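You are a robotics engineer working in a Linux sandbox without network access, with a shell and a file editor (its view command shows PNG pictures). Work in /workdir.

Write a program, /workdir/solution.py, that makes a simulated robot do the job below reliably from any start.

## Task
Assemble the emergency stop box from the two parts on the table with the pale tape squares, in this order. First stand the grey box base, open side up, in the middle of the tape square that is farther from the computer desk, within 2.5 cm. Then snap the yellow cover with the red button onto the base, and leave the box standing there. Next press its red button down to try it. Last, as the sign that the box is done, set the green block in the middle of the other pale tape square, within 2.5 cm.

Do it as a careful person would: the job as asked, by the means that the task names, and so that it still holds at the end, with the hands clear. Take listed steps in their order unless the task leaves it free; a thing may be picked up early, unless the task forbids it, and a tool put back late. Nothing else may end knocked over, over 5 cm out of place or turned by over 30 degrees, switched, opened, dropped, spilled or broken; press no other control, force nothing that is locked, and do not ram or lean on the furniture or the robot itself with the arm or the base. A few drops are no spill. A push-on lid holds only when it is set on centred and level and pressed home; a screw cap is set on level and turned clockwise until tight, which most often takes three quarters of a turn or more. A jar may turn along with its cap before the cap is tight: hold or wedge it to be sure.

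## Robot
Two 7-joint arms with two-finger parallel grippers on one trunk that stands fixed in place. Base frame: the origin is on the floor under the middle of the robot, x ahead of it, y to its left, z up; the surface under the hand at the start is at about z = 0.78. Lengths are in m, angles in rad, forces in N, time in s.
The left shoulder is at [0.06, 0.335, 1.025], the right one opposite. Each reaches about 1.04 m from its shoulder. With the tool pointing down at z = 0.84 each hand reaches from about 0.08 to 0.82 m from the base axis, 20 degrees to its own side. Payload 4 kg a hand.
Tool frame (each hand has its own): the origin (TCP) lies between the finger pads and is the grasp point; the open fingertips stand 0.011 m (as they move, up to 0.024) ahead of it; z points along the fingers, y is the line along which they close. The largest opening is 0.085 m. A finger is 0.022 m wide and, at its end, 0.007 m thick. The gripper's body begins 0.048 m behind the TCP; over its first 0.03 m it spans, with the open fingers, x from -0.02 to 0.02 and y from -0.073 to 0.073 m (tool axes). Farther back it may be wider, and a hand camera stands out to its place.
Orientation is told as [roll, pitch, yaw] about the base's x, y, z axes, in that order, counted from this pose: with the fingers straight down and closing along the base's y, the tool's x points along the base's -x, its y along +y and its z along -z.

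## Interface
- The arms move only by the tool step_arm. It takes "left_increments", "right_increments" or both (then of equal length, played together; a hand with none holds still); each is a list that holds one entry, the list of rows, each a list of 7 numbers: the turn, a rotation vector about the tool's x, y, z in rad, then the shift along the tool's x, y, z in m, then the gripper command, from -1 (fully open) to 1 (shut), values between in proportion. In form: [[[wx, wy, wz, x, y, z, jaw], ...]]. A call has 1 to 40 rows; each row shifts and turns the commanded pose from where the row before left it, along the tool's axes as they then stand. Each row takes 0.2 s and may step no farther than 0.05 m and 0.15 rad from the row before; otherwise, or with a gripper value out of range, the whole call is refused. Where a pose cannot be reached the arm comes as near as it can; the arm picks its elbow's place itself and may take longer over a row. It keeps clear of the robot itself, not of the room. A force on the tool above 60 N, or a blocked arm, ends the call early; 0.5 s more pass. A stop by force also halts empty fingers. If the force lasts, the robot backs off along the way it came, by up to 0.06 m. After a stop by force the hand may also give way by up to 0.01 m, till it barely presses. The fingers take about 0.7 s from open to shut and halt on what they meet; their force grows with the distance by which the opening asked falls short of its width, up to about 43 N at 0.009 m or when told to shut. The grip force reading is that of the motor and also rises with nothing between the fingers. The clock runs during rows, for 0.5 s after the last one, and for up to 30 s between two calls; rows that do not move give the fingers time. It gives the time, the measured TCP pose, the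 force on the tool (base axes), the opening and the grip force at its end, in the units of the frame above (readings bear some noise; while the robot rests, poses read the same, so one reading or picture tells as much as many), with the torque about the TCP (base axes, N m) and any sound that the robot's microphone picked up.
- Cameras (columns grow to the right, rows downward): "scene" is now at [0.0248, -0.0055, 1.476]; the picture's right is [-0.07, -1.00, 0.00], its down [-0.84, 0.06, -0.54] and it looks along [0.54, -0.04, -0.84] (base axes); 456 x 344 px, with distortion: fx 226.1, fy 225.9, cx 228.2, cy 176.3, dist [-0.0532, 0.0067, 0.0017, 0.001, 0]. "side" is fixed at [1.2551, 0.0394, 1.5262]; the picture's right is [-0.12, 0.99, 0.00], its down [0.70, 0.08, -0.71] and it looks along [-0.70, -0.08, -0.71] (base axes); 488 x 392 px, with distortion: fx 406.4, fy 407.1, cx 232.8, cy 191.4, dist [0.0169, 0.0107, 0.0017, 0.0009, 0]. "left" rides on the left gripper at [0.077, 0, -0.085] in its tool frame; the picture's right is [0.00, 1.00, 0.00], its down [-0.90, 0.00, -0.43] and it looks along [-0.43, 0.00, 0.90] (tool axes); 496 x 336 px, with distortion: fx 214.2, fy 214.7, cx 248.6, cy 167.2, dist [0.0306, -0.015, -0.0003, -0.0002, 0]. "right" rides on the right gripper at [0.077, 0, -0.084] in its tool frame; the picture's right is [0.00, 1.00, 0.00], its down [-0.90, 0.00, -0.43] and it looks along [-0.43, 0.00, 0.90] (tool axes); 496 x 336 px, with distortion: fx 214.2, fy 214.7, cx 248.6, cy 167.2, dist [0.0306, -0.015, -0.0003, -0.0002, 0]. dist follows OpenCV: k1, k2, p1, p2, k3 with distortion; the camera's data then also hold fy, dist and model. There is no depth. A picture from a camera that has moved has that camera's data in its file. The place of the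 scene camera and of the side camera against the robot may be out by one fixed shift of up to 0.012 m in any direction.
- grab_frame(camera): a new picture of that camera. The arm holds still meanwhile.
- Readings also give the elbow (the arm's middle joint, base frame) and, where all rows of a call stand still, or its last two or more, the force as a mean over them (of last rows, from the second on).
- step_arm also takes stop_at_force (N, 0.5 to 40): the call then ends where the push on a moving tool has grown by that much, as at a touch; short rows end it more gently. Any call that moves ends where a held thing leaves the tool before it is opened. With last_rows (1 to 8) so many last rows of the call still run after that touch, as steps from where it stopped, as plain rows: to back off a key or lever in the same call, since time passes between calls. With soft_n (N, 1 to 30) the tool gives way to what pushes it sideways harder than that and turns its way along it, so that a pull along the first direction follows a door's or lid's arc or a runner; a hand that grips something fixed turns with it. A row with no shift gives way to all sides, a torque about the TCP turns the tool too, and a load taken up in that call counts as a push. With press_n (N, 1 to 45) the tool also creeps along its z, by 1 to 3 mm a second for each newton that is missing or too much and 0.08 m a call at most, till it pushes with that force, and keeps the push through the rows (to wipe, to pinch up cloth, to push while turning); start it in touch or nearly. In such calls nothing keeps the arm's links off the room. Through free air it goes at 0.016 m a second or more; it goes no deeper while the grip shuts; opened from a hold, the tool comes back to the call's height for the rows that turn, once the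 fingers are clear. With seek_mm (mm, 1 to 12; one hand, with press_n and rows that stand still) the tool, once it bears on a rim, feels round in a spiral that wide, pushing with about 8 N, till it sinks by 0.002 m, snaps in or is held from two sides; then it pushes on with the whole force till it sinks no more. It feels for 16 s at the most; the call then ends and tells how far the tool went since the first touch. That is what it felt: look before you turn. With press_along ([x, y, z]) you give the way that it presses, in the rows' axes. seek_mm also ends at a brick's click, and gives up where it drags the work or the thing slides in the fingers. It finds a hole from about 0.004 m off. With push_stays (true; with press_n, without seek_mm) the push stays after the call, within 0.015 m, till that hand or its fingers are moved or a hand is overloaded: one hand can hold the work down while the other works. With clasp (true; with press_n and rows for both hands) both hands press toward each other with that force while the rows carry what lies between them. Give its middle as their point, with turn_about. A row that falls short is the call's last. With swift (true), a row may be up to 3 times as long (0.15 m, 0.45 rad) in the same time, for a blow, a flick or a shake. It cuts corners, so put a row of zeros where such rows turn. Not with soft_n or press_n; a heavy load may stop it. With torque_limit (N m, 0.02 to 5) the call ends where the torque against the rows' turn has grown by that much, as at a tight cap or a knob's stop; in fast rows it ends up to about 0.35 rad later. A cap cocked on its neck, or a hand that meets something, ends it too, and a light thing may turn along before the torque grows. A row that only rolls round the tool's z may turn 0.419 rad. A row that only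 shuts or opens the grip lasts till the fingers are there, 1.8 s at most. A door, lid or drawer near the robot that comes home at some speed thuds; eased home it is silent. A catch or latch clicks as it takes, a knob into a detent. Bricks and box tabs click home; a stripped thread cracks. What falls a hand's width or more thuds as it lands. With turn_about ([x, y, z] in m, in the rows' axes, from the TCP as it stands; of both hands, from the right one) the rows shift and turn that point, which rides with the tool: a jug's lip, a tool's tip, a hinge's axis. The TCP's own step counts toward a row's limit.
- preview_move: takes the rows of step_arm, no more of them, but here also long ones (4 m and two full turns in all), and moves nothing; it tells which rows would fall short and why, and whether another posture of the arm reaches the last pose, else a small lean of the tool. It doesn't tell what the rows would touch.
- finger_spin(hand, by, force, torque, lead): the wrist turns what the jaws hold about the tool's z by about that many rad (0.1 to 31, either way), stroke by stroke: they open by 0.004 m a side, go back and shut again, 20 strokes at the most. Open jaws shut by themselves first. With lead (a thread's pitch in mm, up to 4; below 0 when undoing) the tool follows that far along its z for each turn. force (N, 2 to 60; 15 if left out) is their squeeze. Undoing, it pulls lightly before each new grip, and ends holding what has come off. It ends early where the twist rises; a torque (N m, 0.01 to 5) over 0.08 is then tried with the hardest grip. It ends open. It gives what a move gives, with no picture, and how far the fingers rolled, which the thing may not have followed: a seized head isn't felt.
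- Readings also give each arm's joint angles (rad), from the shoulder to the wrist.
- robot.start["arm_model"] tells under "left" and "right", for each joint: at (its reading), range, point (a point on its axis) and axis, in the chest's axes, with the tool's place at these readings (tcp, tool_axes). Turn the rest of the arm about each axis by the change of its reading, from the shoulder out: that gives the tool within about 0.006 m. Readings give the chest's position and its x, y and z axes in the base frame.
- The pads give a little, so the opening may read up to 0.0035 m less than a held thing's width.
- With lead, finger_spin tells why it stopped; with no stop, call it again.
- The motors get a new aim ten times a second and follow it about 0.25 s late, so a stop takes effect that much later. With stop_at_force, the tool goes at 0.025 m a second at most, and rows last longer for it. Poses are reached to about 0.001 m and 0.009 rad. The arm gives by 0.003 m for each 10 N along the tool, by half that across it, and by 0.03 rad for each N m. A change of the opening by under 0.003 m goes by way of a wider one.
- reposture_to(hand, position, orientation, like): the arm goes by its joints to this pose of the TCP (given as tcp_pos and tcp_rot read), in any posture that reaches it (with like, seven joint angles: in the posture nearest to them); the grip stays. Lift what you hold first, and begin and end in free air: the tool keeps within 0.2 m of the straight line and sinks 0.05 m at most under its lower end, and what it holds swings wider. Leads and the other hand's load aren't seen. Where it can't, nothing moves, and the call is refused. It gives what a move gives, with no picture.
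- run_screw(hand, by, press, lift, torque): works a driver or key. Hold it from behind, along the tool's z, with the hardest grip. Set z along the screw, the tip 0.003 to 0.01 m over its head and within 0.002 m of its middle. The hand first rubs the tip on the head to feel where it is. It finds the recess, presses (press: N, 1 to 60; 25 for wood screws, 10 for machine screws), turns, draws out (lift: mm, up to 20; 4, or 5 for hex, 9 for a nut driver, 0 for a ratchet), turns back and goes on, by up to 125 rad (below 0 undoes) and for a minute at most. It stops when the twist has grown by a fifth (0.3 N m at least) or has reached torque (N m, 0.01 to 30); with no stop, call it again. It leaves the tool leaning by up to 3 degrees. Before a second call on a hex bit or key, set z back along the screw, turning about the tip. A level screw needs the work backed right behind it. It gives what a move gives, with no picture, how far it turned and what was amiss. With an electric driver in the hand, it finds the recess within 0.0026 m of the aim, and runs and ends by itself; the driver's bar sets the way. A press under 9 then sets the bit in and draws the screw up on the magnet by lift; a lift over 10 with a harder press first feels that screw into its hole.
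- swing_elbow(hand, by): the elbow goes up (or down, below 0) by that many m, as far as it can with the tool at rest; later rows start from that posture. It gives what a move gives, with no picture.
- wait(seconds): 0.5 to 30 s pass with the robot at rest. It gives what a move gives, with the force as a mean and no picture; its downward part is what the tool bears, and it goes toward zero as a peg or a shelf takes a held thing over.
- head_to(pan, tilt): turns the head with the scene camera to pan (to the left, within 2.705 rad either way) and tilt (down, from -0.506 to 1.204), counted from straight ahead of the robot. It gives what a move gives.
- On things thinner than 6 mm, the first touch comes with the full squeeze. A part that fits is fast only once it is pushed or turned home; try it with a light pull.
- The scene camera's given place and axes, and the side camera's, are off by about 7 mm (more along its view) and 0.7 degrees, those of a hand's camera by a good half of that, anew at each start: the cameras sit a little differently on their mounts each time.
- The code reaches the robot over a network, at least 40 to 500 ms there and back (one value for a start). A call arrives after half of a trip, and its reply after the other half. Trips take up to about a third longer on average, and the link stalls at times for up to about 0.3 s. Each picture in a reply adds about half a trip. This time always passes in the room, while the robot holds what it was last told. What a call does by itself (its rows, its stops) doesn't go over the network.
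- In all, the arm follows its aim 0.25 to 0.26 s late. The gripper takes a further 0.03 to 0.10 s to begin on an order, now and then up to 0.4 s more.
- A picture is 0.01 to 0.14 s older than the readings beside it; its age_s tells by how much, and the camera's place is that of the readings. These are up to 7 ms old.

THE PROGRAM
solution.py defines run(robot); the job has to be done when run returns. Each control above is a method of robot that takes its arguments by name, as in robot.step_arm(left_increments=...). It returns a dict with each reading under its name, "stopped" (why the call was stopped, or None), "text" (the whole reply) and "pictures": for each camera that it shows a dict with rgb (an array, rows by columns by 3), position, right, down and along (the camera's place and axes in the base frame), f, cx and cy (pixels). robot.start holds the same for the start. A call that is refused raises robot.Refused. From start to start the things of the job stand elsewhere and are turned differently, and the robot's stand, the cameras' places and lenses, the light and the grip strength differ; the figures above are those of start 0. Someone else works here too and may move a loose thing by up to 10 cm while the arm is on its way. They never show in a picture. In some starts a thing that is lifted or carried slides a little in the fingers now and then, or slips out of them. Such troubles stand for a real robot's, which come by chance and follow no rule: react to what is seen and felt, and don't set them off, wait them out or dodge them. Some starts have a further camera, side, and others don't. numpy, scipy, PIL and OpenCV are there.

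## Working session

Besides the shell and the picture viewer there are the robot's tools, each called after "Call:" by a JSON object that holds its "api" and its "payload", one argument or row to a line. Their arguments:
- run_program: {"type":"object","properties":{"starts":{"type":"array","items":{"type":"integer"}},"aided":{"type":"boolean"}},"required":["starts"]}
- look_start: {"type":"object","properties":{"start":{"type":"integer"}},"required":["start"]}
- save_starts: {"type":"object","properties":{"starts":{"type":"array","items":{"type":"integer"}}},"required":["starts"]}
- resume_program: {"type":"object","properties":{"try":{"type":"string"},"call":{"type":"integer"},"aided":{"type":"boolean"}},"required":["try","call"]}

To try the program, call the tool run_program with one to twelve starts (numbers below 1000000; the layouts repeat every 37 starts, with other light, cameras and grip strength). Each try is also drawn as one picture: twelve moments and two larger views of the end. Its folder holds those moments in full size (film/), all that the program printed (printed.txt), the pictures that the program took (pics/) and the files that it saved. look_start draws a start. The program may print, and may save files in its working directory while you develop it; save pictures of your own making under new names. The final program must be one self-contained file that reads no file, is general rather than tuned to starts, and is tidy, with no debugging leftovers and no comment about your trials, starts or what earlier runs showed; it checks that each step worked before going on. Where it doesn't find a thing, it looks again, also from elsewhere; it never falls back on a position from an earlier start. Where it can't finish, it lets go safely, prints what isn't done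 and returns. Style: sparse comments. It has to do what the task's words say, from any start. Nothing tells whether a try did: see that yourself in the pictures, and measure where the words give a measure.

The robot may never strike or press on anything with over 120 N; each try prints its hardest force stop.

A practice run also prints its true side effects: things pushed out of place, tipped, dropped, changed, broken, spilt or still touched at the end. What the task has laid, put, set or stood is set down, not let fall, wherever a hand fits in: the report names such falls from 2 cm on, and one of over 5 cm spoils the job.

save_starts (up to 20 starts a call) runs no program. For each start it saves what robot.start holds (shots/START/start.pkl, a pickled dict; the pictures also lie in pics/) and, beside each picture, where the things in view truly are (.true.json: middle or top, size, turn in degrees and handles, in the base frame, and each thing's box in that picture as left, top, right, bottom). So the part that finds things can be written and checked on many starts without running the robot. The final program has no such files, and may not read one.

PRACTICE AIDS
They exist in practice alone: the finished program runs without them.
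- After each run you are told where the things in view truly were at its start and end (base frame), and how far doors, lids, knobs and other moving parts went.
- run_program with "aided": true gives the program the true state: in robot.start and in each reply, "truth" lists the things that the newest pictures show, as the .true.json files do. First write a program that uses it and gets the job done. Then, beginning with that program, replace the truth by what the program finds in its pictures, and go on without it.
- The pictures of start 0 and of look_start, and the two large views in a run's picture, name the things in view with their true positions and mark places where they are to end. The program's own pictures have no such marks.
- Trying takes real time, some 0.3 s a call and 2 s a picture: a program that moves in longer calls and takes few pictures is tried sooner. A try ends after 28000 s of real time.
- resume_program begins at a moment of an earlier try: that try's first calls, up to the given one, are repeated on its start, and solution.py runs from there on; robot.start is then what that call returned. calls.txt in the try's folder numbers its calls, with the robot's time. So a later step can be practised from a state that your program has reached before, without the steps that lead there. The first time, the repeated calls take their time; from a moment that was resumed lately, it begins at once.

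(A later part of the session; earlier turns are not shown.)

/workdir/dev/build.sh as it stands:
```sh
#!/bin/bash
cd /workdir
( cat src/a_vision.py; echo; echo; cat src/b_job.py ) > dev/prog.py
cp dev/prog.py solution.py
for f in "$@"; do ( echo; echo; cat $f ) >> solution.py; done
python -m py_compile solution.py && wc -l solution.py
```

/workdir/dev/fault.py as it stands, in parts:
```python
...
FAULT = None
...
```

```bash
cd /workdir && cat > dev/fl.sh <<'EOF'
#!/bin/bash
# fl.sh batch lines starts...
b=$1;n=$2;shift;shift
for s in "$@"; do echo == $s; awk '/FAULT/{f=1} f' runs/${b}_start$s/log.txt | grep -v "^ *[0-9.]* \(park\|set_jaw\|fit_standing\|route\|preclose\|reposture\)" | grep -v "^ *\[" | sed 's/array//g; s/ q \[.*\] / /; s/ err \[[^]]*\]//' | awk '!(/fit_held/ && /slid \[ *-?[0-2]\.[0-9]* +-?[0-2]\.[0-9]* +-?[0-2]\.[0-9]* *\]/)' | cut -c1-150 | head -$n
python3 dev/paper.py ${b}_start$s | awk '$NF>0.93 && $6>0.135 && $7>0.135' | sed -n '1p;$p' | cut -d' ' -f3,4,9 | tr '\n' '|'; echo; done
EOF
chmod +x dev/fl.sh; dev/fl.sh 026 11 18 0 10 14 13 17
```

```text
== 18
 180.0 FAULT droop 0.0762
 181.0 fit_held cover #26 slid [-20.9   0.   11.9] [-0.   -0.55  0.  ] (([-6.9, -6.8,  0.2]), 'tilt', 34, [0.771, -0.134, 0.839]) 0.84
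 181.0 PRINT Trying again: the cover has slid in the fingers
 186.0 lift 0.059 [ 0.739 -0.165  0.883  0.784  1.065]
 191.4    move right 2.5 True [ 0.693 -0.13   0.825  0.785  1.07 ] F [-0.1, 0.1, 0.2] None
 192.5 lower 0.0007
 196.9 find cover #28 (([1.5, 2. , 0.8]), 'tilt', 0, [0.716, -0.108, 0.803]) 0.79
 208.5 find base #29 (([0. , 0.5, 0.3]), 'tilt', 0, [0.843, -0.17, 0.802]) 0.94
 208.5 plan base right [ 0.836 -0.177  0.803  0.79   0.5  ] [ 0.818 -0.156  0.803 -0.262  0.5  ] 0.0
 213.5 find base #30 (([-0.5,  0. ,  1.1]), 'tilt', 0, [0.843, -0.17, 0.802]) 0.94
 219.8    move right 3 False [ 0.835 -0.177  0.803  0.796  0.501] F [1.1, 0.6, -1.1] None
0.913 -0.036 0.0|0.926 -0.034 88.9|
== 0
 186.6 FAULT droop 0.076
 187.7 fit_held cover #21 slid [-23.9  -0.    6.6] [ 0.  -0.6 -0. ] (([-9.6,  3.7,  0.2]), 'tilt', 34, [0.683, -0.252, 0.841]) 0.8
 187.7 PRINT Trying again: the cover has slid in the fingers
 192.8 lift 0.059 [ 0.641 -0.234  0.881 -0.397  1.204]
 199.1    move left 2.5 True [ 0.616 -0.286  0.823 -0.396  1.209] F [-0.6, 0.0, 0.1] None
 200.2 lower 0.0005
 205.6 find cover #23 (([ 1.5, -1. ,  0.9]), 'tilt', 0, [0.645, -0.298, 0.803]) 0.85
 218.2 find base #24 (([-0.5,  0. , -0.2]), 'tilt', 0, [0.74, -0.192, 0.802]) 0.94
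 218.2 plan base right [ 0.73  -0.189  0.803 -0.369  0.5  ] [ 0.721 -0.202  0.803 -0.785  0.5  ] 0.0
 222.8 find base #25 (([-0.5, -0.5, -0.2]), 'tilt', 0, [0.74, -0.192, 0.802]) 0.95
 231.7    move right 3 False [ 0.73  -0.189  0.804 -0.371  0.503] F [-0.2, -0.8, -1.1] None
0.827 -0.090 90.0|0.825 -0.079 1.1|
== 10
 176.8 FAULT droop 0.0759
 180.6 fit_held cover #20 slid [-16.9  -0.    9.5] [ 0.001 -0.473 -0.005] (([-10. ,  -2.6,  -0.1]), 'tilt', 26, [0.825, -0.121, 0.837]) 0.75
 180.6 PRINT Trying again: the cover has slid in the fingers
 184.9 lift 0.059 [ 0.786 -0.131  0.883  0.262  0.958]
 191.0    move right 2.5 True [ 0.789 -0.189  0.823  0.246  0.963] F [0.8, 0.8, 0.1] None
 192.1 lower 0.0002
 196.8 find cover #22 (([1. , 0.5, 0.1]), 'tilt', 0, [0.82, -0.181, 0.803]) 0.61
 209.2 find base #23 (([ 0.5,  0. , -0.8]), 'tilt', 0, [0.826, -0.041, 0.802]) 0.94
 209.2 plan base right [ 0.817 -0.044  0.803  0.343  0.5  ] [ 0.819 -0.059  0.803 -0.131  0.5  ] 0.0
 213.2 find base #24 (([-0.5,  0. ,  0.3]), 'tilt', 0, [0.826, -0.041, 0.802]) 0.93
 220.4    move right 3 False [ 0.817 -0.043  0.801  0.342  0.503] F [-0.6, -0.6, 0.1] None
0.925 0.058 90.0|0.925 0.058 90.0|
== 14
 219.9 FAULT droop 0.0761
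 221.0 fit_held cover #28 slid [-19.   -0.3   6.1] [ 0.005 -0.548  0.008] (([-7.8, -2.1, -0.4]), 'tilt', 37, [0.868, -0.173, 0.842]) 0.78
 221.0 PRINT Trying again: the cover has slid in the fingers
 225.8 lift 0.059 [ 0.831 -0.183  0.881  0.246  1.049]
 231.3    move right 2.5 True [ 0.839 -0.24   0.83   0.258  1.056] F [0.6, 0.1, 1.0] None
 232.4 lower 0.0088
 237.2 find cover #30 (([3. , 1. , 0.4]), 'tilt', 0, [0.871, -0.232, 0.803]) 0.65
 250.6 find base #31 (([ 0.5,  0. , -0.6]), 'tilt', 0, [0.876, -0.091, 0.802]) 0.94
 250.6 plan base right [ 0.867 -0.094  0.803  0.259  0.6  ] [ 0.869 -0.111  0.803 -0.     0.6  ] 0.29999999999999993
 255.4 find base #32 (([0. , 0. , 0.2]), 'tilt', 0, [0.876, -0.091, 0.802]) 0.94
 262.7    move right 3 False [ 0.866 -0.094  0.803  0.255  0.6  ] F [-0.5, -0.4, -0.1] None
0.973 0.022 90.0|0.974 0.034 8.4|
== 13
 187.1 FAULT droop 0.0762
 188.3 fit_held cover #19 slid [-17.1   0.   11.2] [-0.  -0.5 -0. ] (([-9.5, -1. , -0.1]), 'tilt', 28, [0.769, -0.14, 0.841]) 0.78
 188.3 PRINT Trying again: the cover has slid in the fingers
 193.4 lift 0.059 [ 0.725 -0.14   0.883 -0.003  1.   ]
 199.9    move right 2.5 True [ 0.704 -0.224  0.822  0.003  0.997] F [-0.4, 1.2, 0.6] None
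 201.1 lower -0.0001
 206.9 find cover #21 (([3., 0., 0.]), 'tilt', 0, [0.736, -0.225, 0.803]) 0.7
 206.9 find base #21 (([-1. , -2. , -0.2]), 'tilt', 0, [0.775, -0.07, 0.802]) 0.88
 219.7 find base #22 (([ 0. ,  0. , -1.1]), 'tilt', 0, [0.775, -0.07, 0.802]) 0.93
 219.7 plan base right [ 0.766 -0.074  0.803  0.417  0.5  ] [ 0.769 -0.106  0.803 -0.393  0.5  ] 0.0
 224.7 find base #23 (([-0.5,  0. , -1.1]), 'tilt', 0, [0.775, -0.07, 0.802]) 0.92
0.879 0.014 90.0|0.879 0.046 18.4|
== 17
 225.4 FAULT droop 0.0761
 226.6 fit_held cover #31 slid [-7.3  0.2 12.9] [-0.001 -0.277 -0.   ] (([-5.4,  1.8,  0.4]), 'tilt', 17, [0.744, -0.208, 0.848]) 0.81
 226.6 PRINT Trying again: the cover has slid in the fingers
 230.8 lift 0.059 [ 0.709 -0.193  0.883 -0.393  0.782]
 237.0    move right 2.5 True [ 0.669 -0.24   0.823 -0.397  0.784] F [0.0, -0.7, -0.1] None
 238.2 lower -0.0004
 243.0 find cover #33 (([ 1. , -0.5,  0.1]), 'tilt', 0, [0.698, -0.252, 0.803]) 0.9
 246.7 find base #34 (([0.5, 0.5, 1.2]), 'tilt', 0, [0.779, -0.16, 0.802]) 0.94
 246.7 plan cover right [ 0.68  -0.245  0.815 -0.4    0.5  ] [ 0.762 -0.152  0.834 -0.397  0.5  ] 0.0
 250.6 find cover #35 (([-0.5,  0. , -0.2]), 'tilt', 0, [0.698, -0.252, 0.803]) 0.94
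 258.4    move right 3 False [ 0.681 -0.243  0.816 -0.399  0.503] F [0.6, 0.3, 0.4] None
0.871 -0.031 90.0|0.871 -0.033 90.0|
```

```bash
cd /workdir && dev/build.sh && md5sum solution.py && awk 'length>120' solution.py; (timeout 500 python3 dev/tp4.py 5 60 random > dev/o0.txt 2>&1 &); timeout 500 python3 dev/tp4.py 6 74 moved > dev/o1.txt 2>&1; sleep 20; tail -8 dev/o0.txt | cut -c1-220; echo; tail -8 dev/o1.txt | cut -c1-220
```

```text
1333 solution.py
ec1d8915576dd2fabac8806160e3338f  solution.py
done

done
```

Call:
{"api": "run_program", "payload": {
  "starts": [388,391,392,393,394,395,396,397,398,399,400,401]
}}

```text
start 388: the program ran to its end; ended at 366 s after 235 calls; force stops 0; side effects: none; picture: runs/027_start388/film.png
truly, at the start (base frame, m): switch box base middle [0.8, 0.181, 0.802], turned 106.0 degrees; near tape square top [0.831, -0.163, 0.78], turned 0.0 degrees; red stop button middle [0.67, -0.22, 0.845], slid to 0.0 (shut 0.0, open 0.004); green wooden block middle [0.592, 0.199, 0.797], turned 64.0 degrees; far tape square top [0.668, 0.145, 0.78], turned 0.0 degrees; switch box cover middle [0.67, -0.22, 0.803], turned 0.0 degrees
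truly, at the end (base frame, m): switch box base middle [0.83, -0.161, 0.802], turned 75.0 degrees; near tape square top [0.831, -0.163, 0.78], turned 0.0 degrees; red stop button middle [0.83, -0.161, 0.859], slid to 0.0044 (shut 0.0, open 0.004); green wooden block middle [0.669, 0.148, 0.797], turned 30.0 degrees; far tape square top [0.668, 0.145, 0.78], turned 0.0 degrees; orange wooden block middle [0.627, -0.556, 0.802], turned -7.0 degrees; yellow wooden block middle [0.625, -0.626, 0.802], turned 4.0 degrees; white wooden block middle [0.691, -0.554, 0.802], turned 5.0 degrees; block tray middle [0.705, -0.59, 0.793], turned 0.0 degrees
truly, parts that move: red stop button slides from 0 (shut) to 4 (open) mm: 0 at the start, 0 to 4.5 on the way, 4.4 at the end; contact actuator slides from 0 (shut) to 4 (open) mm: -0 at the start, -0 to 3.5 on the way, 3.4 at the end; pendant enabling bar slides from 0 (shut) to 2 (open) mm: -0 at the start, -0 to -0 on the way, -0 at the end
Trying again: the cover has slid in the fingers
The job is done.

start 391: the program ran to its end; ended at 302 s after 213 calls; force stops 0; side effects: none; picture: runs/027_start391/film.png
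truly, at the start (base frame, m): switch box base middle [0.623, 0.156, 0.802], turned 150.0 degrees; near tape square top [0.831, -0.063, 0.78], turned 0.0 degrees; red stop button middle [0.67, -0.12, 0.845], slid to 0.0 (shut 0.0, open 0.004); green wooden block middle [0.906, 0.236, 0.797], turned -110.0 degrees; far tape square top [0.668, 0.245, 0.78], turned 0.0 degrees; switch box cover middle [0.67, -0.12, 0.803], turned 0.0 degrees; contact actuator middle [0.623, 0.156, 0.808], slid to -0.0 (shut 0.0, open 0.004)
truly, at the end (base frame, m): switch box base middle [0.828, -0.061, 0.802], turned 91.0 degrees; near tape square top [0.831, -0.063, 0.78], turned 0.0 degrees; red stop button middle [0.828, -0.061, 0.859], slid to 0.0044 (shut 0.0, open 0.004); green wooden block middle [0.668, 0.248, 0.797], turned -135.0 degrees; far tape square top [0.668, 0.245, 0.78], turned 0.0 degrees; orange wooden block middle [0.627, -0.456, 0.802], turned -7.0 degrees; yellow wooden block middle [0.625, -0.526, 0.802], turned 4.0 degrees; white wooden block middle [0.691, -0.454, 0.802], turned 5.0 degrees; block tray middle [0.705, -0.49, 0.793], turned 0.0 degrees
truly, parts that move: red stop button slides from 0 (shut) to 4 (open) mm: 0 at the start, 0 to 4.5 on the way, 4.4 at the end; contact actuator slides from 0 (shut) to 4 (open) mm: -0 at the start, -0 to 3.5 on the way, 3.4 at the end; pendant enabling bar slides from 0 (shut) to 2 (open) mm: -0 at the start, -0 to -0 on the way, -0 at the end
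Trying again: the cover has slid in the fingers
The job is done.

start 392: the program ran to its end; ended at 253 s after 187 calls; force stops 0; side effects: none; picture: runs/027_start392/film.png
truly, at the start (base frame, m): switch box base middle [0.531, 0.077, 0.802], turned -165.0 degrees; near tape square top [0.781, -0.113, 0.78], turned 0.0 degrees; red stop button middle [0.62, -0.17, 0.845], slid to 0.0 (shut 0.0, open 0.004); green wooden block middle [0.651, 0.272, 0.797], turned 48.0 degrees; far tape square top [0.618, 0.195, 0.78], turned 0.0 degrees; contact actuator middle [0.531, 0.077, 0.808], slid to -0.0 (shut 0.0, open 0.004); switch box cover middle [0.62, -0.17, 0.803], turned 0.0 degrees
truly, at the end (base frame, m): switch box base middle [0.773, -0.107, 0.802], turned 119.0 degrees; near tape square top [0.781, -0.113, 0.78], turned 0.0 degrees; red stop button middle [0.773, -0.107, 0.859], slid to 0.0045 (shut 0.0, open 0.004); green wooden block middle [0.617, 0.196, 0.797], turned 120.0 degrees; far tape square top [0.618, 0.195, 0.78], turned 0.0 degrees; orange wooden block middle [0.577, -0.506, 0.802], turned -7.0 degrees; yellow wooden block middle [0.575, -0.576, 0.802], turned 4.0 degrees; white wooden block middle [0.641, -0.504, 0.802], turned 5.0 degrees; block tray middle [0.655, -0.54, 0.793], turned 0.0 degrees; yellow wooden block middle [0.81, -0.415, 0.797], turned 22.0 degrees
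truly, parts that move: red stop button slides from 0 (shut) to 4 (open) mm: 0 at the start, 0 to 4.5 on the way, 4.5 at the end; contact actuator slides from 0 (shut) to 4 (open) mm: -0 at the start, -0 to 3.5 on the way, 3.4 at the end; pendant enabling bar slides from 0 (shut) to 2 (open) mm: -0 at the start, -0 to -0 on the way, -0 at the end
The job is done.

start 393: the program ran to its end; ended at 243 s after 193 calls; force stops 0; side effects: none; picture: runs/027_start393/film.png
truly, at the start (base frame, m): switch box base middle [0.642, 0.097, 0.802], turned -10.0 degrees; near tape square top [0.831, -0.163, 0.78], turned 0.0 degrees; red stop button middle [0.67, -0.22, 0.845], slid to 0.0 (shut 0.0, open 0.004); green wooden block middle [0.975, 0.154, 0.797], turned 147.0 degrees; far tape square top [0.668, 0.145, 0.78], turned 0.0 degrees; switch box cover middle [0.67, -0.22, 0.803], turned 0.0 degrees; contact actuator middle [0.642, 0.097, 0.808], slid to -0.0 (shut 0.0, open 0.004); orange wooden block middle [0.627, -0.556, 0.802], turned -7.0 degrees; white wooden block middle [0.691, -0.554, 0.802], turned 5.0 degrees
truly, at the end (base frame, m): switch box base middle [0.831, -0.16, 0.802], turned -90.0 degrees; near tape square top [0.831, -0.163, 0.78], turned 0.0 degrees; red stop button middle [0.831, -0.16, 0.859], slid to 0.0045 (shut 0.0, open 0.004); green wooden block middle [0.665, 0.148, 0.797], turned 115.0 degrees; far tape square top [0.668, 0.145, 0.78], turned 0.0 degrees; orange wooden block middle [0.627, -0.556, 0.802], turned -7.0 degrees; yellow wooden block middle [0.625, -0.626, 0.802], turned 4.0 degrees; white wooden block middle [0.691, -0.554, 0.802], turned 5.0 degrees; block tray middle [0.705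, -0.59, 0.793], turned 0.0 degrees
truly, parts that move: red stop button slides from 0 (shut) to 4 (open) mm: 0 at the start, 0 to 4.5 on the way, 4.5 at the end; contact actuator slides from 0 (shut) to 4 (open) mm: -0 at the start, -0 to 3.5 on the way, 3.4 at the end; pendant enabling bar slides from 0 (shut) to 2 (open) mm: -0 at the start, -0 to -0 on the way, -0 at the end; pendant store key slides from 0 (shut) to 2 (open) mm: -0 at the start, -0 to -0 on the way, -0 at the end; pendant speed key slides from 0 (shut) to 2 (open) mm: -0 at the start, -0 to -0 on the way, -0 at the end; pendant home key slides from 0 (shut) to 2 (open) mm: -0 at the start, -0 to -0 on the way, -0 at the end; pendant run key slides from 0 (shut) to 2 (open) mm: -0 at the start, -0 to -0 on the way, -0 at the end
The job is done.

start 394: the program ran to its end; ended at 289 s after 197 calls; force stops 0; side effects: none; picture: runs/027_start394/film.png
truly, at the start (base frame, m): switch box base middle [0.609, 0.036, 0.802], turned -128.0 degrees; near tape square top [0.831, -0.163, 0.78], turned 0.0 degrees; red stop button middle [0.67, -0.22, 0.845], slid to 0.0 (shut 0.0, open 0.004); green wooden block middle [0.802, 0.204, 0.797], turned -39.0 degrees; far tape square top [0.668, 0.145, 0.78], turned 0.0 degrees; switch box cover middle [0.67, -0.22, 0.803], turned 0.0 degrees; contact actuator middle [0.609, 0.036, 0.808], slid to -0.0 (shut 0.0, open 0.004); orange wooden block middle [0.627, -0.556, 0.802], turned -7.0 degrees; white wooden block middle [0.691, -0.554, 0.802], turned 5.0 degrees
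truly, at the end (base frame, m): switch box base middle [0.827, -0.158, 0.802], turned -90.0 degrees; near tape square top [0.831, -0.163, 0.78], turned 0.0 degrees; red stop button middle [0.827, -0.158, 0.859], slid to 0.0044 (shut 0.0, open 0.004); green wooden block middle [0.669, 0.146, 0.797], turned 15.0 degrees; far tape square top [0.668, 0.145, 0.78], turned 0.0 degrees; orange wooden block middle [0.627, -0.556, 0.802], turned -7.0 degrees; yellow wooden block middle [0.625, -0.626, 0.802], turned 4.0 degrees; white wooden block middle [0.691, -0.554, 0.802], turned 5.0 degrees; block tray middle [0.705, -0.59, 0.793], turned 0.0 degrees
truly, parts that move: red stop button slides from 0 (shut) to 4 (open) mm: 0 at the start, 0 to 4.5 on the way, 4.4 at the end; contact actuator slides from 0 (shut) to 4 (open) mm: -0 at the start, -0 to 3.5 on the way, 3.4 at the end; pendant enabling bar slides from 0 (shut) to 2 (open) mm: -0 at the start, -0 to -0 on the way, -0 at the end
The job is done.

start 395: the program ran to its end; ended at 247 s after 194 calls; force stops 0; side effects: none; picture: runs/027_start395/film.png
truly, at the start (base frame, m): switch box base middle [0.601, 0.312, 0.802], turned -133.0 degrees; near tape square top [0.781, -0.063, 0.78], turned 0.0 degrees; red stop button middle [0.62, -0.12, 0.845], slid to 0.0 (shut 0.0, open 0.004); green wooden block middle [0.794, 0.256, 0.797], turned -74.0 degrees; far tape square top [0.618, 0.245, 0.78], turned 0.0 degrees; switch box cover middle [0.62, -0.12, 0.803], turned 0.0 degrees; contact actuator middle [0.601, 0.312, 0.808], slid to -0.0 (shut 0.0, open 0.004)
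truly, at the end (base frame, m): switch box base middle [0.778, -0.058, 0.802], turned -135.0 degrees; near tape square top [0.781, -0.063, 0.78], turned 0.0 degrees; red stop button middle [0.778, -0.058, 0.859], slid to 0.0045 (shut 0.0, open 0.004); green wooden block middle [0.617, 0.245, 0.797], turned -60.0 degrees; far tape square top [0.618, 0.245, 0.78], turned 0.0 degrees; orange wooden block middle [0.577, -0.456, 0.802], turned -7.0 degrees; yellow wooden block middle [0.575, -0.526, 0.802], turned 4.0 degrees; white wooden block middle [0.641, -0.454, 0.802], turned 5.0 degrees; block tray middle [0.655, -0.49, 0.793], turned 0.0 degrees; blue wooden block middle [0.815, -0.535, 0.797], turned 40.0 degrees; yellow wooden block middle [0.81, -0.365, 0.797], turned 22.0 degrees
truly, parts that move: red stop button slides from 0 (shut) to 4 (open) mm: 0 at the start, 0 to 4.5 on the way, 4.5 at the end; contact actuator slides from 0 (shut) to 4 (open) mm: -0 at the start, -0 to -0 on the way, -0 at the end; pendant enabling bar slides from 0 (shut) to 2 (open) mm: -0 at the start, -0 to -0 on the way, -0 at the end
The job is done.

start 396: the program ran to its end; ended at 270 s after 187 calls; force stops 0; side effects: none; picture: runs/027_start396/film.png
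truly, at the start (base frame, m): switch box base middle [0.577, 0.324, 0.802], turned -110.0 degrees; near tape square top [0.831, -0.063, 0.78], turned 0.0 degrees; red stop button middle [0.67, -0.12, 0.845], slid to 0.0 (shut 0.0, open 0.004); green wooden block middle [0.762, 0.299, 0.797], turned -41.0 degrees; far tape square top [0.668, 0.245, 0.78], turned 0.0 degrees; switch box cover middle [0.67, -0.12, 0.803], turned 0.0 degrees; contact actuator middle [0.577, 0.324, 0.808], slid to -0.0 (shut 0.0, open 0.004)
truly, at the end (base frame, m): switch box base middle [0.829, -0.058, 0.802], turned -97.0 degrees; near tape square top [0.831, -0.063, 0.78], turned 0.0 degrees; red stop button middle [0.829, -0.058, 0.859], slid to 0.0045 (shut 0.0, open 0.004); green wooden block middle [0.67, 0.246, 0.797], turned -45.0 degrees; far tape square top [0.668, 0.245, 0.78], turned 0.0 degrees; orange wooden block middle [0.627, -0.456, 0.802], turned -7.0 degrees; yellow wooden block middle [0.625, -0.526, 0.802], turned 4.0 degrees; white wooden block middle [0.691, -0.454, 0.802], turned 5.0 degrees; block tray middle [0.705, -0.49, 0.793], turned 0.0 degrees
truly, parts that move: red stop button slides from 0 (shut) to 4 (open) mm: 0 at the start, 0 to 4.5 on the way, 4.5 at the end; contact actuator slides from 0 (shut) to 4 (open) mm: -0 at the start, -0 to 3.5 on the way, 3.4 at the end; pendant enabling bar slides from 0 (shut) to 2 (open) mm: -0 at the start, -0 to -0 on the way, -0 at the end
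The job is done.

start 397: the program ran to its end; ended at 646 s after 474 calls; force stops 0; side effects: none; picture: runs/027_start397/film.png
truly, at the start (base frame, m): switch box base middle [0.543, -0.056, 0.802], turned 76.0 degrees; near tape square top [0.781, -0.163, 0.78], turned 0.0 degrees; red stop button middle [0.62, -0.22, 0.845], slid to 0.0 (shut 0.0, open 0.004); green wooden block middle [0.804, 0.084, 0.797], turned 50.0 degrees; far tape square top [0.618, 0.145, 0.78], turned 0.0 degrees; contact actuator middle [0.543, -0.056, 0.808], slid to -0.0 (shut 0.0, open 0.004); switch box cover middle [0.62, -0.22, 0.803], turned 0.0 degrees
truly, at the end (base frame, m): switch box base middle [0.78, -0.158, 0.802], turned 135.0 degrees; near tape square top [0.781, -0.163, 0.78], turned 0.0 degrees; red stop button middle [0.78, -0.158, 0.859], slid to 0.0044 (shut 0.0, open 0.004); green wooden block middle [0.618, 0.146, 0.797], turned 105.0 degrees; far tape square top [0.618, 0.145, 0.78], turned 0.0 degrees; orange wooden block middle [0.577, -0.556, 0.802], turned -7.0 degrees; white wooden block middle [0.641, -0.554, 0.802], turned 5.0 degrees; yellow wooden block middle [0.575, -0.626, 0.802], turned 4.0 degrees; block tray middle [0.655, -0.59, 0.793], turned 0.0 degrees; yellow wooden block middle [0.81, -0.465, 0.797], turned 22.0 degrees
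truly, parts that move: red stop button slides from 0 (shut) to 4 (open) mm: 0 at the start, 0 to 4.5 on the way, 4.4 at the end; contact actuator slides from 0 (shut) to 4 (open) mm: -0 at the start, -0 to 3.5 on the way, 3.4 at the end; pendant enabling bar slides from 0 (shut) to 2 (open) mm: -0 at the start, -0 to -0 on the way, -0 at the end
Trying again: the fingers met something on their way to the base
Trying again: the cover is not held as it should be
Trying again: the cover has slid in the fingers
Trying again: the cover has slid in the fingers
Trying again: the cover has slid down to the table
The job is done.

start 398: the program ran to its end; ended at 284 s after 182 calls; force stops 0; side effects: none; picture: runs/027_start398/film.png
truly, at the start (base frame, m): switch box base middle [0.627, 0.034, 0.802], turned -126.0 degrees; near tape square top [0.831, -0.113, 0.78], turned 0.0 degrees; red stop button middle [0.67, -0.17, 0.845], slid to 0.0 (shut 0.0, open 0.004); green wooden block middle [0.753, 0.149, 0.797], turned -92.0 degrees; far tape square top [0.668, 0.195, 0.78], turned 0.0 degrees; contact actuator middle [0.627, 0.034, 0.808], slid to -0.0 (shut 0.0, open 0.004); switch box cover middle [0.67, -0.17, 0.803], turned 0.0 degrees
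truly, at the end (base frame, m): switch box base middle [0.83, -0.11, 0.802], turned -90.0 degrees; near tape square top [0.831, -0.113, 0.78], turned 0.0 degrees; red stop button middle [0.83, -0.11, 0.859], slid to 0.0045 (shut 0.0, open 0.004); green wooden block middle [0.667, 0.199, 0.797], turned -135.0 degrees; far tape square top [0.668, 0.195, 0.78], turned 0.0 degrees; orange wooden block middle [0.627, -0.506, 0.802], turned -7.0 degrees; yellow wooden block middle [0.625, -0.576, 0.802], turned 4.0 degrees; white wooden block middle [0.691, -0.504, 0.802], turned 5.0 degrees; block tray middle [0.705, -0.54, 0.793], turned 0.0 degrees
truly, parts that move: red stop button slides from 0 (shut) to 4 (open) mm: 0 at the start, 0 to 4.5 on the way, 4.5 at the end; contact actuator slides from 0 (shut) to 4 (open) mm: -0 at the start, -0 to 3.5 on the way, 3.4 at the end
The job is done.

start 399: the program ran to its end; ended at 280 s after 232 calls; force stops 0; side effects: none; picture: runs/027_start399/film.png
truly, at the start (base frame, m): switch box base middle [0.89, 0.232, 0.802], turned -130.0 degrees; near tape square top [0.831, -0.113, 0.78], turned 0.0 degrees; red stop button middle [0.67, -0.17, 0.845], slid to 0.0 (shut 0.0, open 0.004); green wooden block middle [0.763, 0.263, 0.797], turned 161.0 degrees; far tape square top [0.668, 0.195, 0.78], turned 0.0 degrees; switch box cover middle [0.67, -0.17, 0.803], turned 0.0 degrees
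truly, at the end (base frame, m): switch box base middle [0.828, -0.108, 0.802], turned -105.0 degrees; near tape square top [0.831, -0.113, 0.78], turned 0.0 degrees; red stop button middle [0.828, -0.108, 0.859], slid to 0.0044 (shut 0.0, open 0.004); green wooden block middle [0.67, 0.194, 0.797], turned 135.0 degrees; far tape square top [0.668, 0.195, 0.78], turned 0.0 degrees; orange wooden block middle [0.627, -0.506, 0.802], turned -7.0 degrees; yellow wooden block middle [0.625, -0.576, 0.802], turned 4.0 degrees; white wooden block middle [0.691, -0.504, 0.802], turned 5.0 degrees; block tray middle [0.705, -0.54, 0.793], turned 0.0 degrees
truly, parts that move: red stop button slides from 0 (shut) to 4 (open) mm: 0 at the start, 0 to 4.5 on the way, 4.4 at the end; contact actuator slides from 0 (shut) to 4 (open) mm: -0 at the start, -0 to 3.5 on the way, 3.4 at the end
The job is done.

start 400: the program ran to its end; ended at 290 s after 191 calls; force stops 0; side effects: none; picture: runs/027_start400/film.png
truly, at the start (base frame, m): switch box base middle [0.708, 0.068, 0.802], turned 53.0 degrees; near tape square top [0.831, -0.163, 0.78], turned 0.0 degrees; red stop button middle [0.67, -0.22, 0.845], slid to 0.0 (shut 0.0, open 0.004); green wooden block middle [0.861, 0.087, 0.797], turned -66.0 degrees; far tape square top [0.668, 0.145, 0.78], turned 0.0 degrees; contact actuator middle [0.708, 0.068, 0.808], slid to -0.0 (shut 0.0, open 0.004); switch box cover middle [0.67, -0.22, 0.803], turned 0.0 degrees
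truly, at the end (base frame, m): switch box base middle [0.828, -0.161, 0.802], turned 68.0 degrees; near tape square top [0.831, -0.163, 0.78], turned 0.0 degrees; red stop button middle [0.828, -0.161, 0.859], slid to 0.0045 (shut 0.0, open 0.004); green wooden block middle [0.668, 0.146, 0.797], turned -90.0 degrees; far tape square top [0.668, 0.145, 0.78], turned 0.0 degrees; orange wooden block middle [0.627, -0.556, 0.802], turned -7.0 degrees; yellow wooden block middle [0.625, -0.626, 0.802], turned 4.0 degrees; white wooden block middle [0.691, -0.554, 0.802], turned 5.0 degrees; block tray middle [0.705, -0.59, 0.793], turned 0.0 degrees
truly, parts that move: red stop button slides from 0 (shut) to 4 (open) mm: 0 at the start, 0 to 4.5 on the way, 4.5 at the end; contact actuator slides from 0 (shut) to 4 (open) mm: -0 at the start, -0 to 3.5 on the way, 3.4 at the end; pendant enabling bar slides from 0 (shut) to 2 (open) mm: -0 at the start, -0 to -0 on the way, -0 at the end
The job is done.

start 401: the program ran to its end; ended at 288 s after 194 calls; force stops 0; side effects: none; picture: runs/027_start401/film.png
truly, at the start (base frame, m): switch box base middle [0.734, 0.024, 0.802], turned 38.0 degrees; near tape square top [0.881, -0.163, 0.78], turned 0.0 degrees; red stop button middle [0.72, -0.22, 0.845], slid to 0.0 (shut 0.0, open 0.004); green wooden block middle [0.947, 0.091, 0.797], turned 142.0 degrees; far tape square top [0.718, 0.145, 0.78], turned 0.0 degrees; switch box cover middle [0.72, -0.22, 0.803], turned 0.0 degrees
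truly, at the end (base frame, m): switch box base middle [0.879, -0.158, 0.802], turned 75.0 degrees; near tape square top [0.881, -0.163, 0.78], turned 0.0 degrees; red stop button middle [0.879, -0.158, 0.859], slid to 0.0044 (shut 0.0, open 0.004); green wooden block middle [0.719, 0.148, 0.797], turned -179.0 degrees; far tape square top [0.718, 0.145, 0.78], turned 0.0 degrees; orange wooden block middle [0.677, -0.556, 0.802], turned -7.0 degrees; yellow wooden block middle [0.675, -0.626, 0.802], turned 4.0 degrees; white wooden block middle [0.741, -0.554, 0.802], turned 5.0 degrees; block tray middle [0.755, -0.59, 0.793], turned 0.0 degrees
truly, parts that move: red stop button slides from 0 (shut) to 4 (open) mm: 0 at the start, 0 to 4.5 on the way, 4.4 at the end; contact actuator slides from 0 (shut) to 4 (open) mm: -0 at the start, -0 to 3.5 on the way, 3.4 at the end; pendant enabling bar slides from 0 (shut) to 2 (open) mm: -0 at the start, -0 to -0 on the way, -0 at the end; pendant speed key slides from 0 (shut) to 2 (open) mm: -0 at the start, -0 to -0 on the way, -0 at the end; pendant store key slides from 0 (shut) to 2 (open) mm: -0 at the start, -0 to -0 on the way, -0 at the end
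The job is done.
```

```bash
cd /workdir; md5sum solution.py; wc -l solution.py; ls runs | tail -15
```

```text
ec1d8915576dd2fabac8806160e3338f  solution.py
1333 solution.py
026_start14
026_start17
026_start18
027_start388
027_start391
027_start392
027_start393
027_start394
027_start395
027_start396
027_start397
027_start398
027_start399
027_start400
027_start401
```

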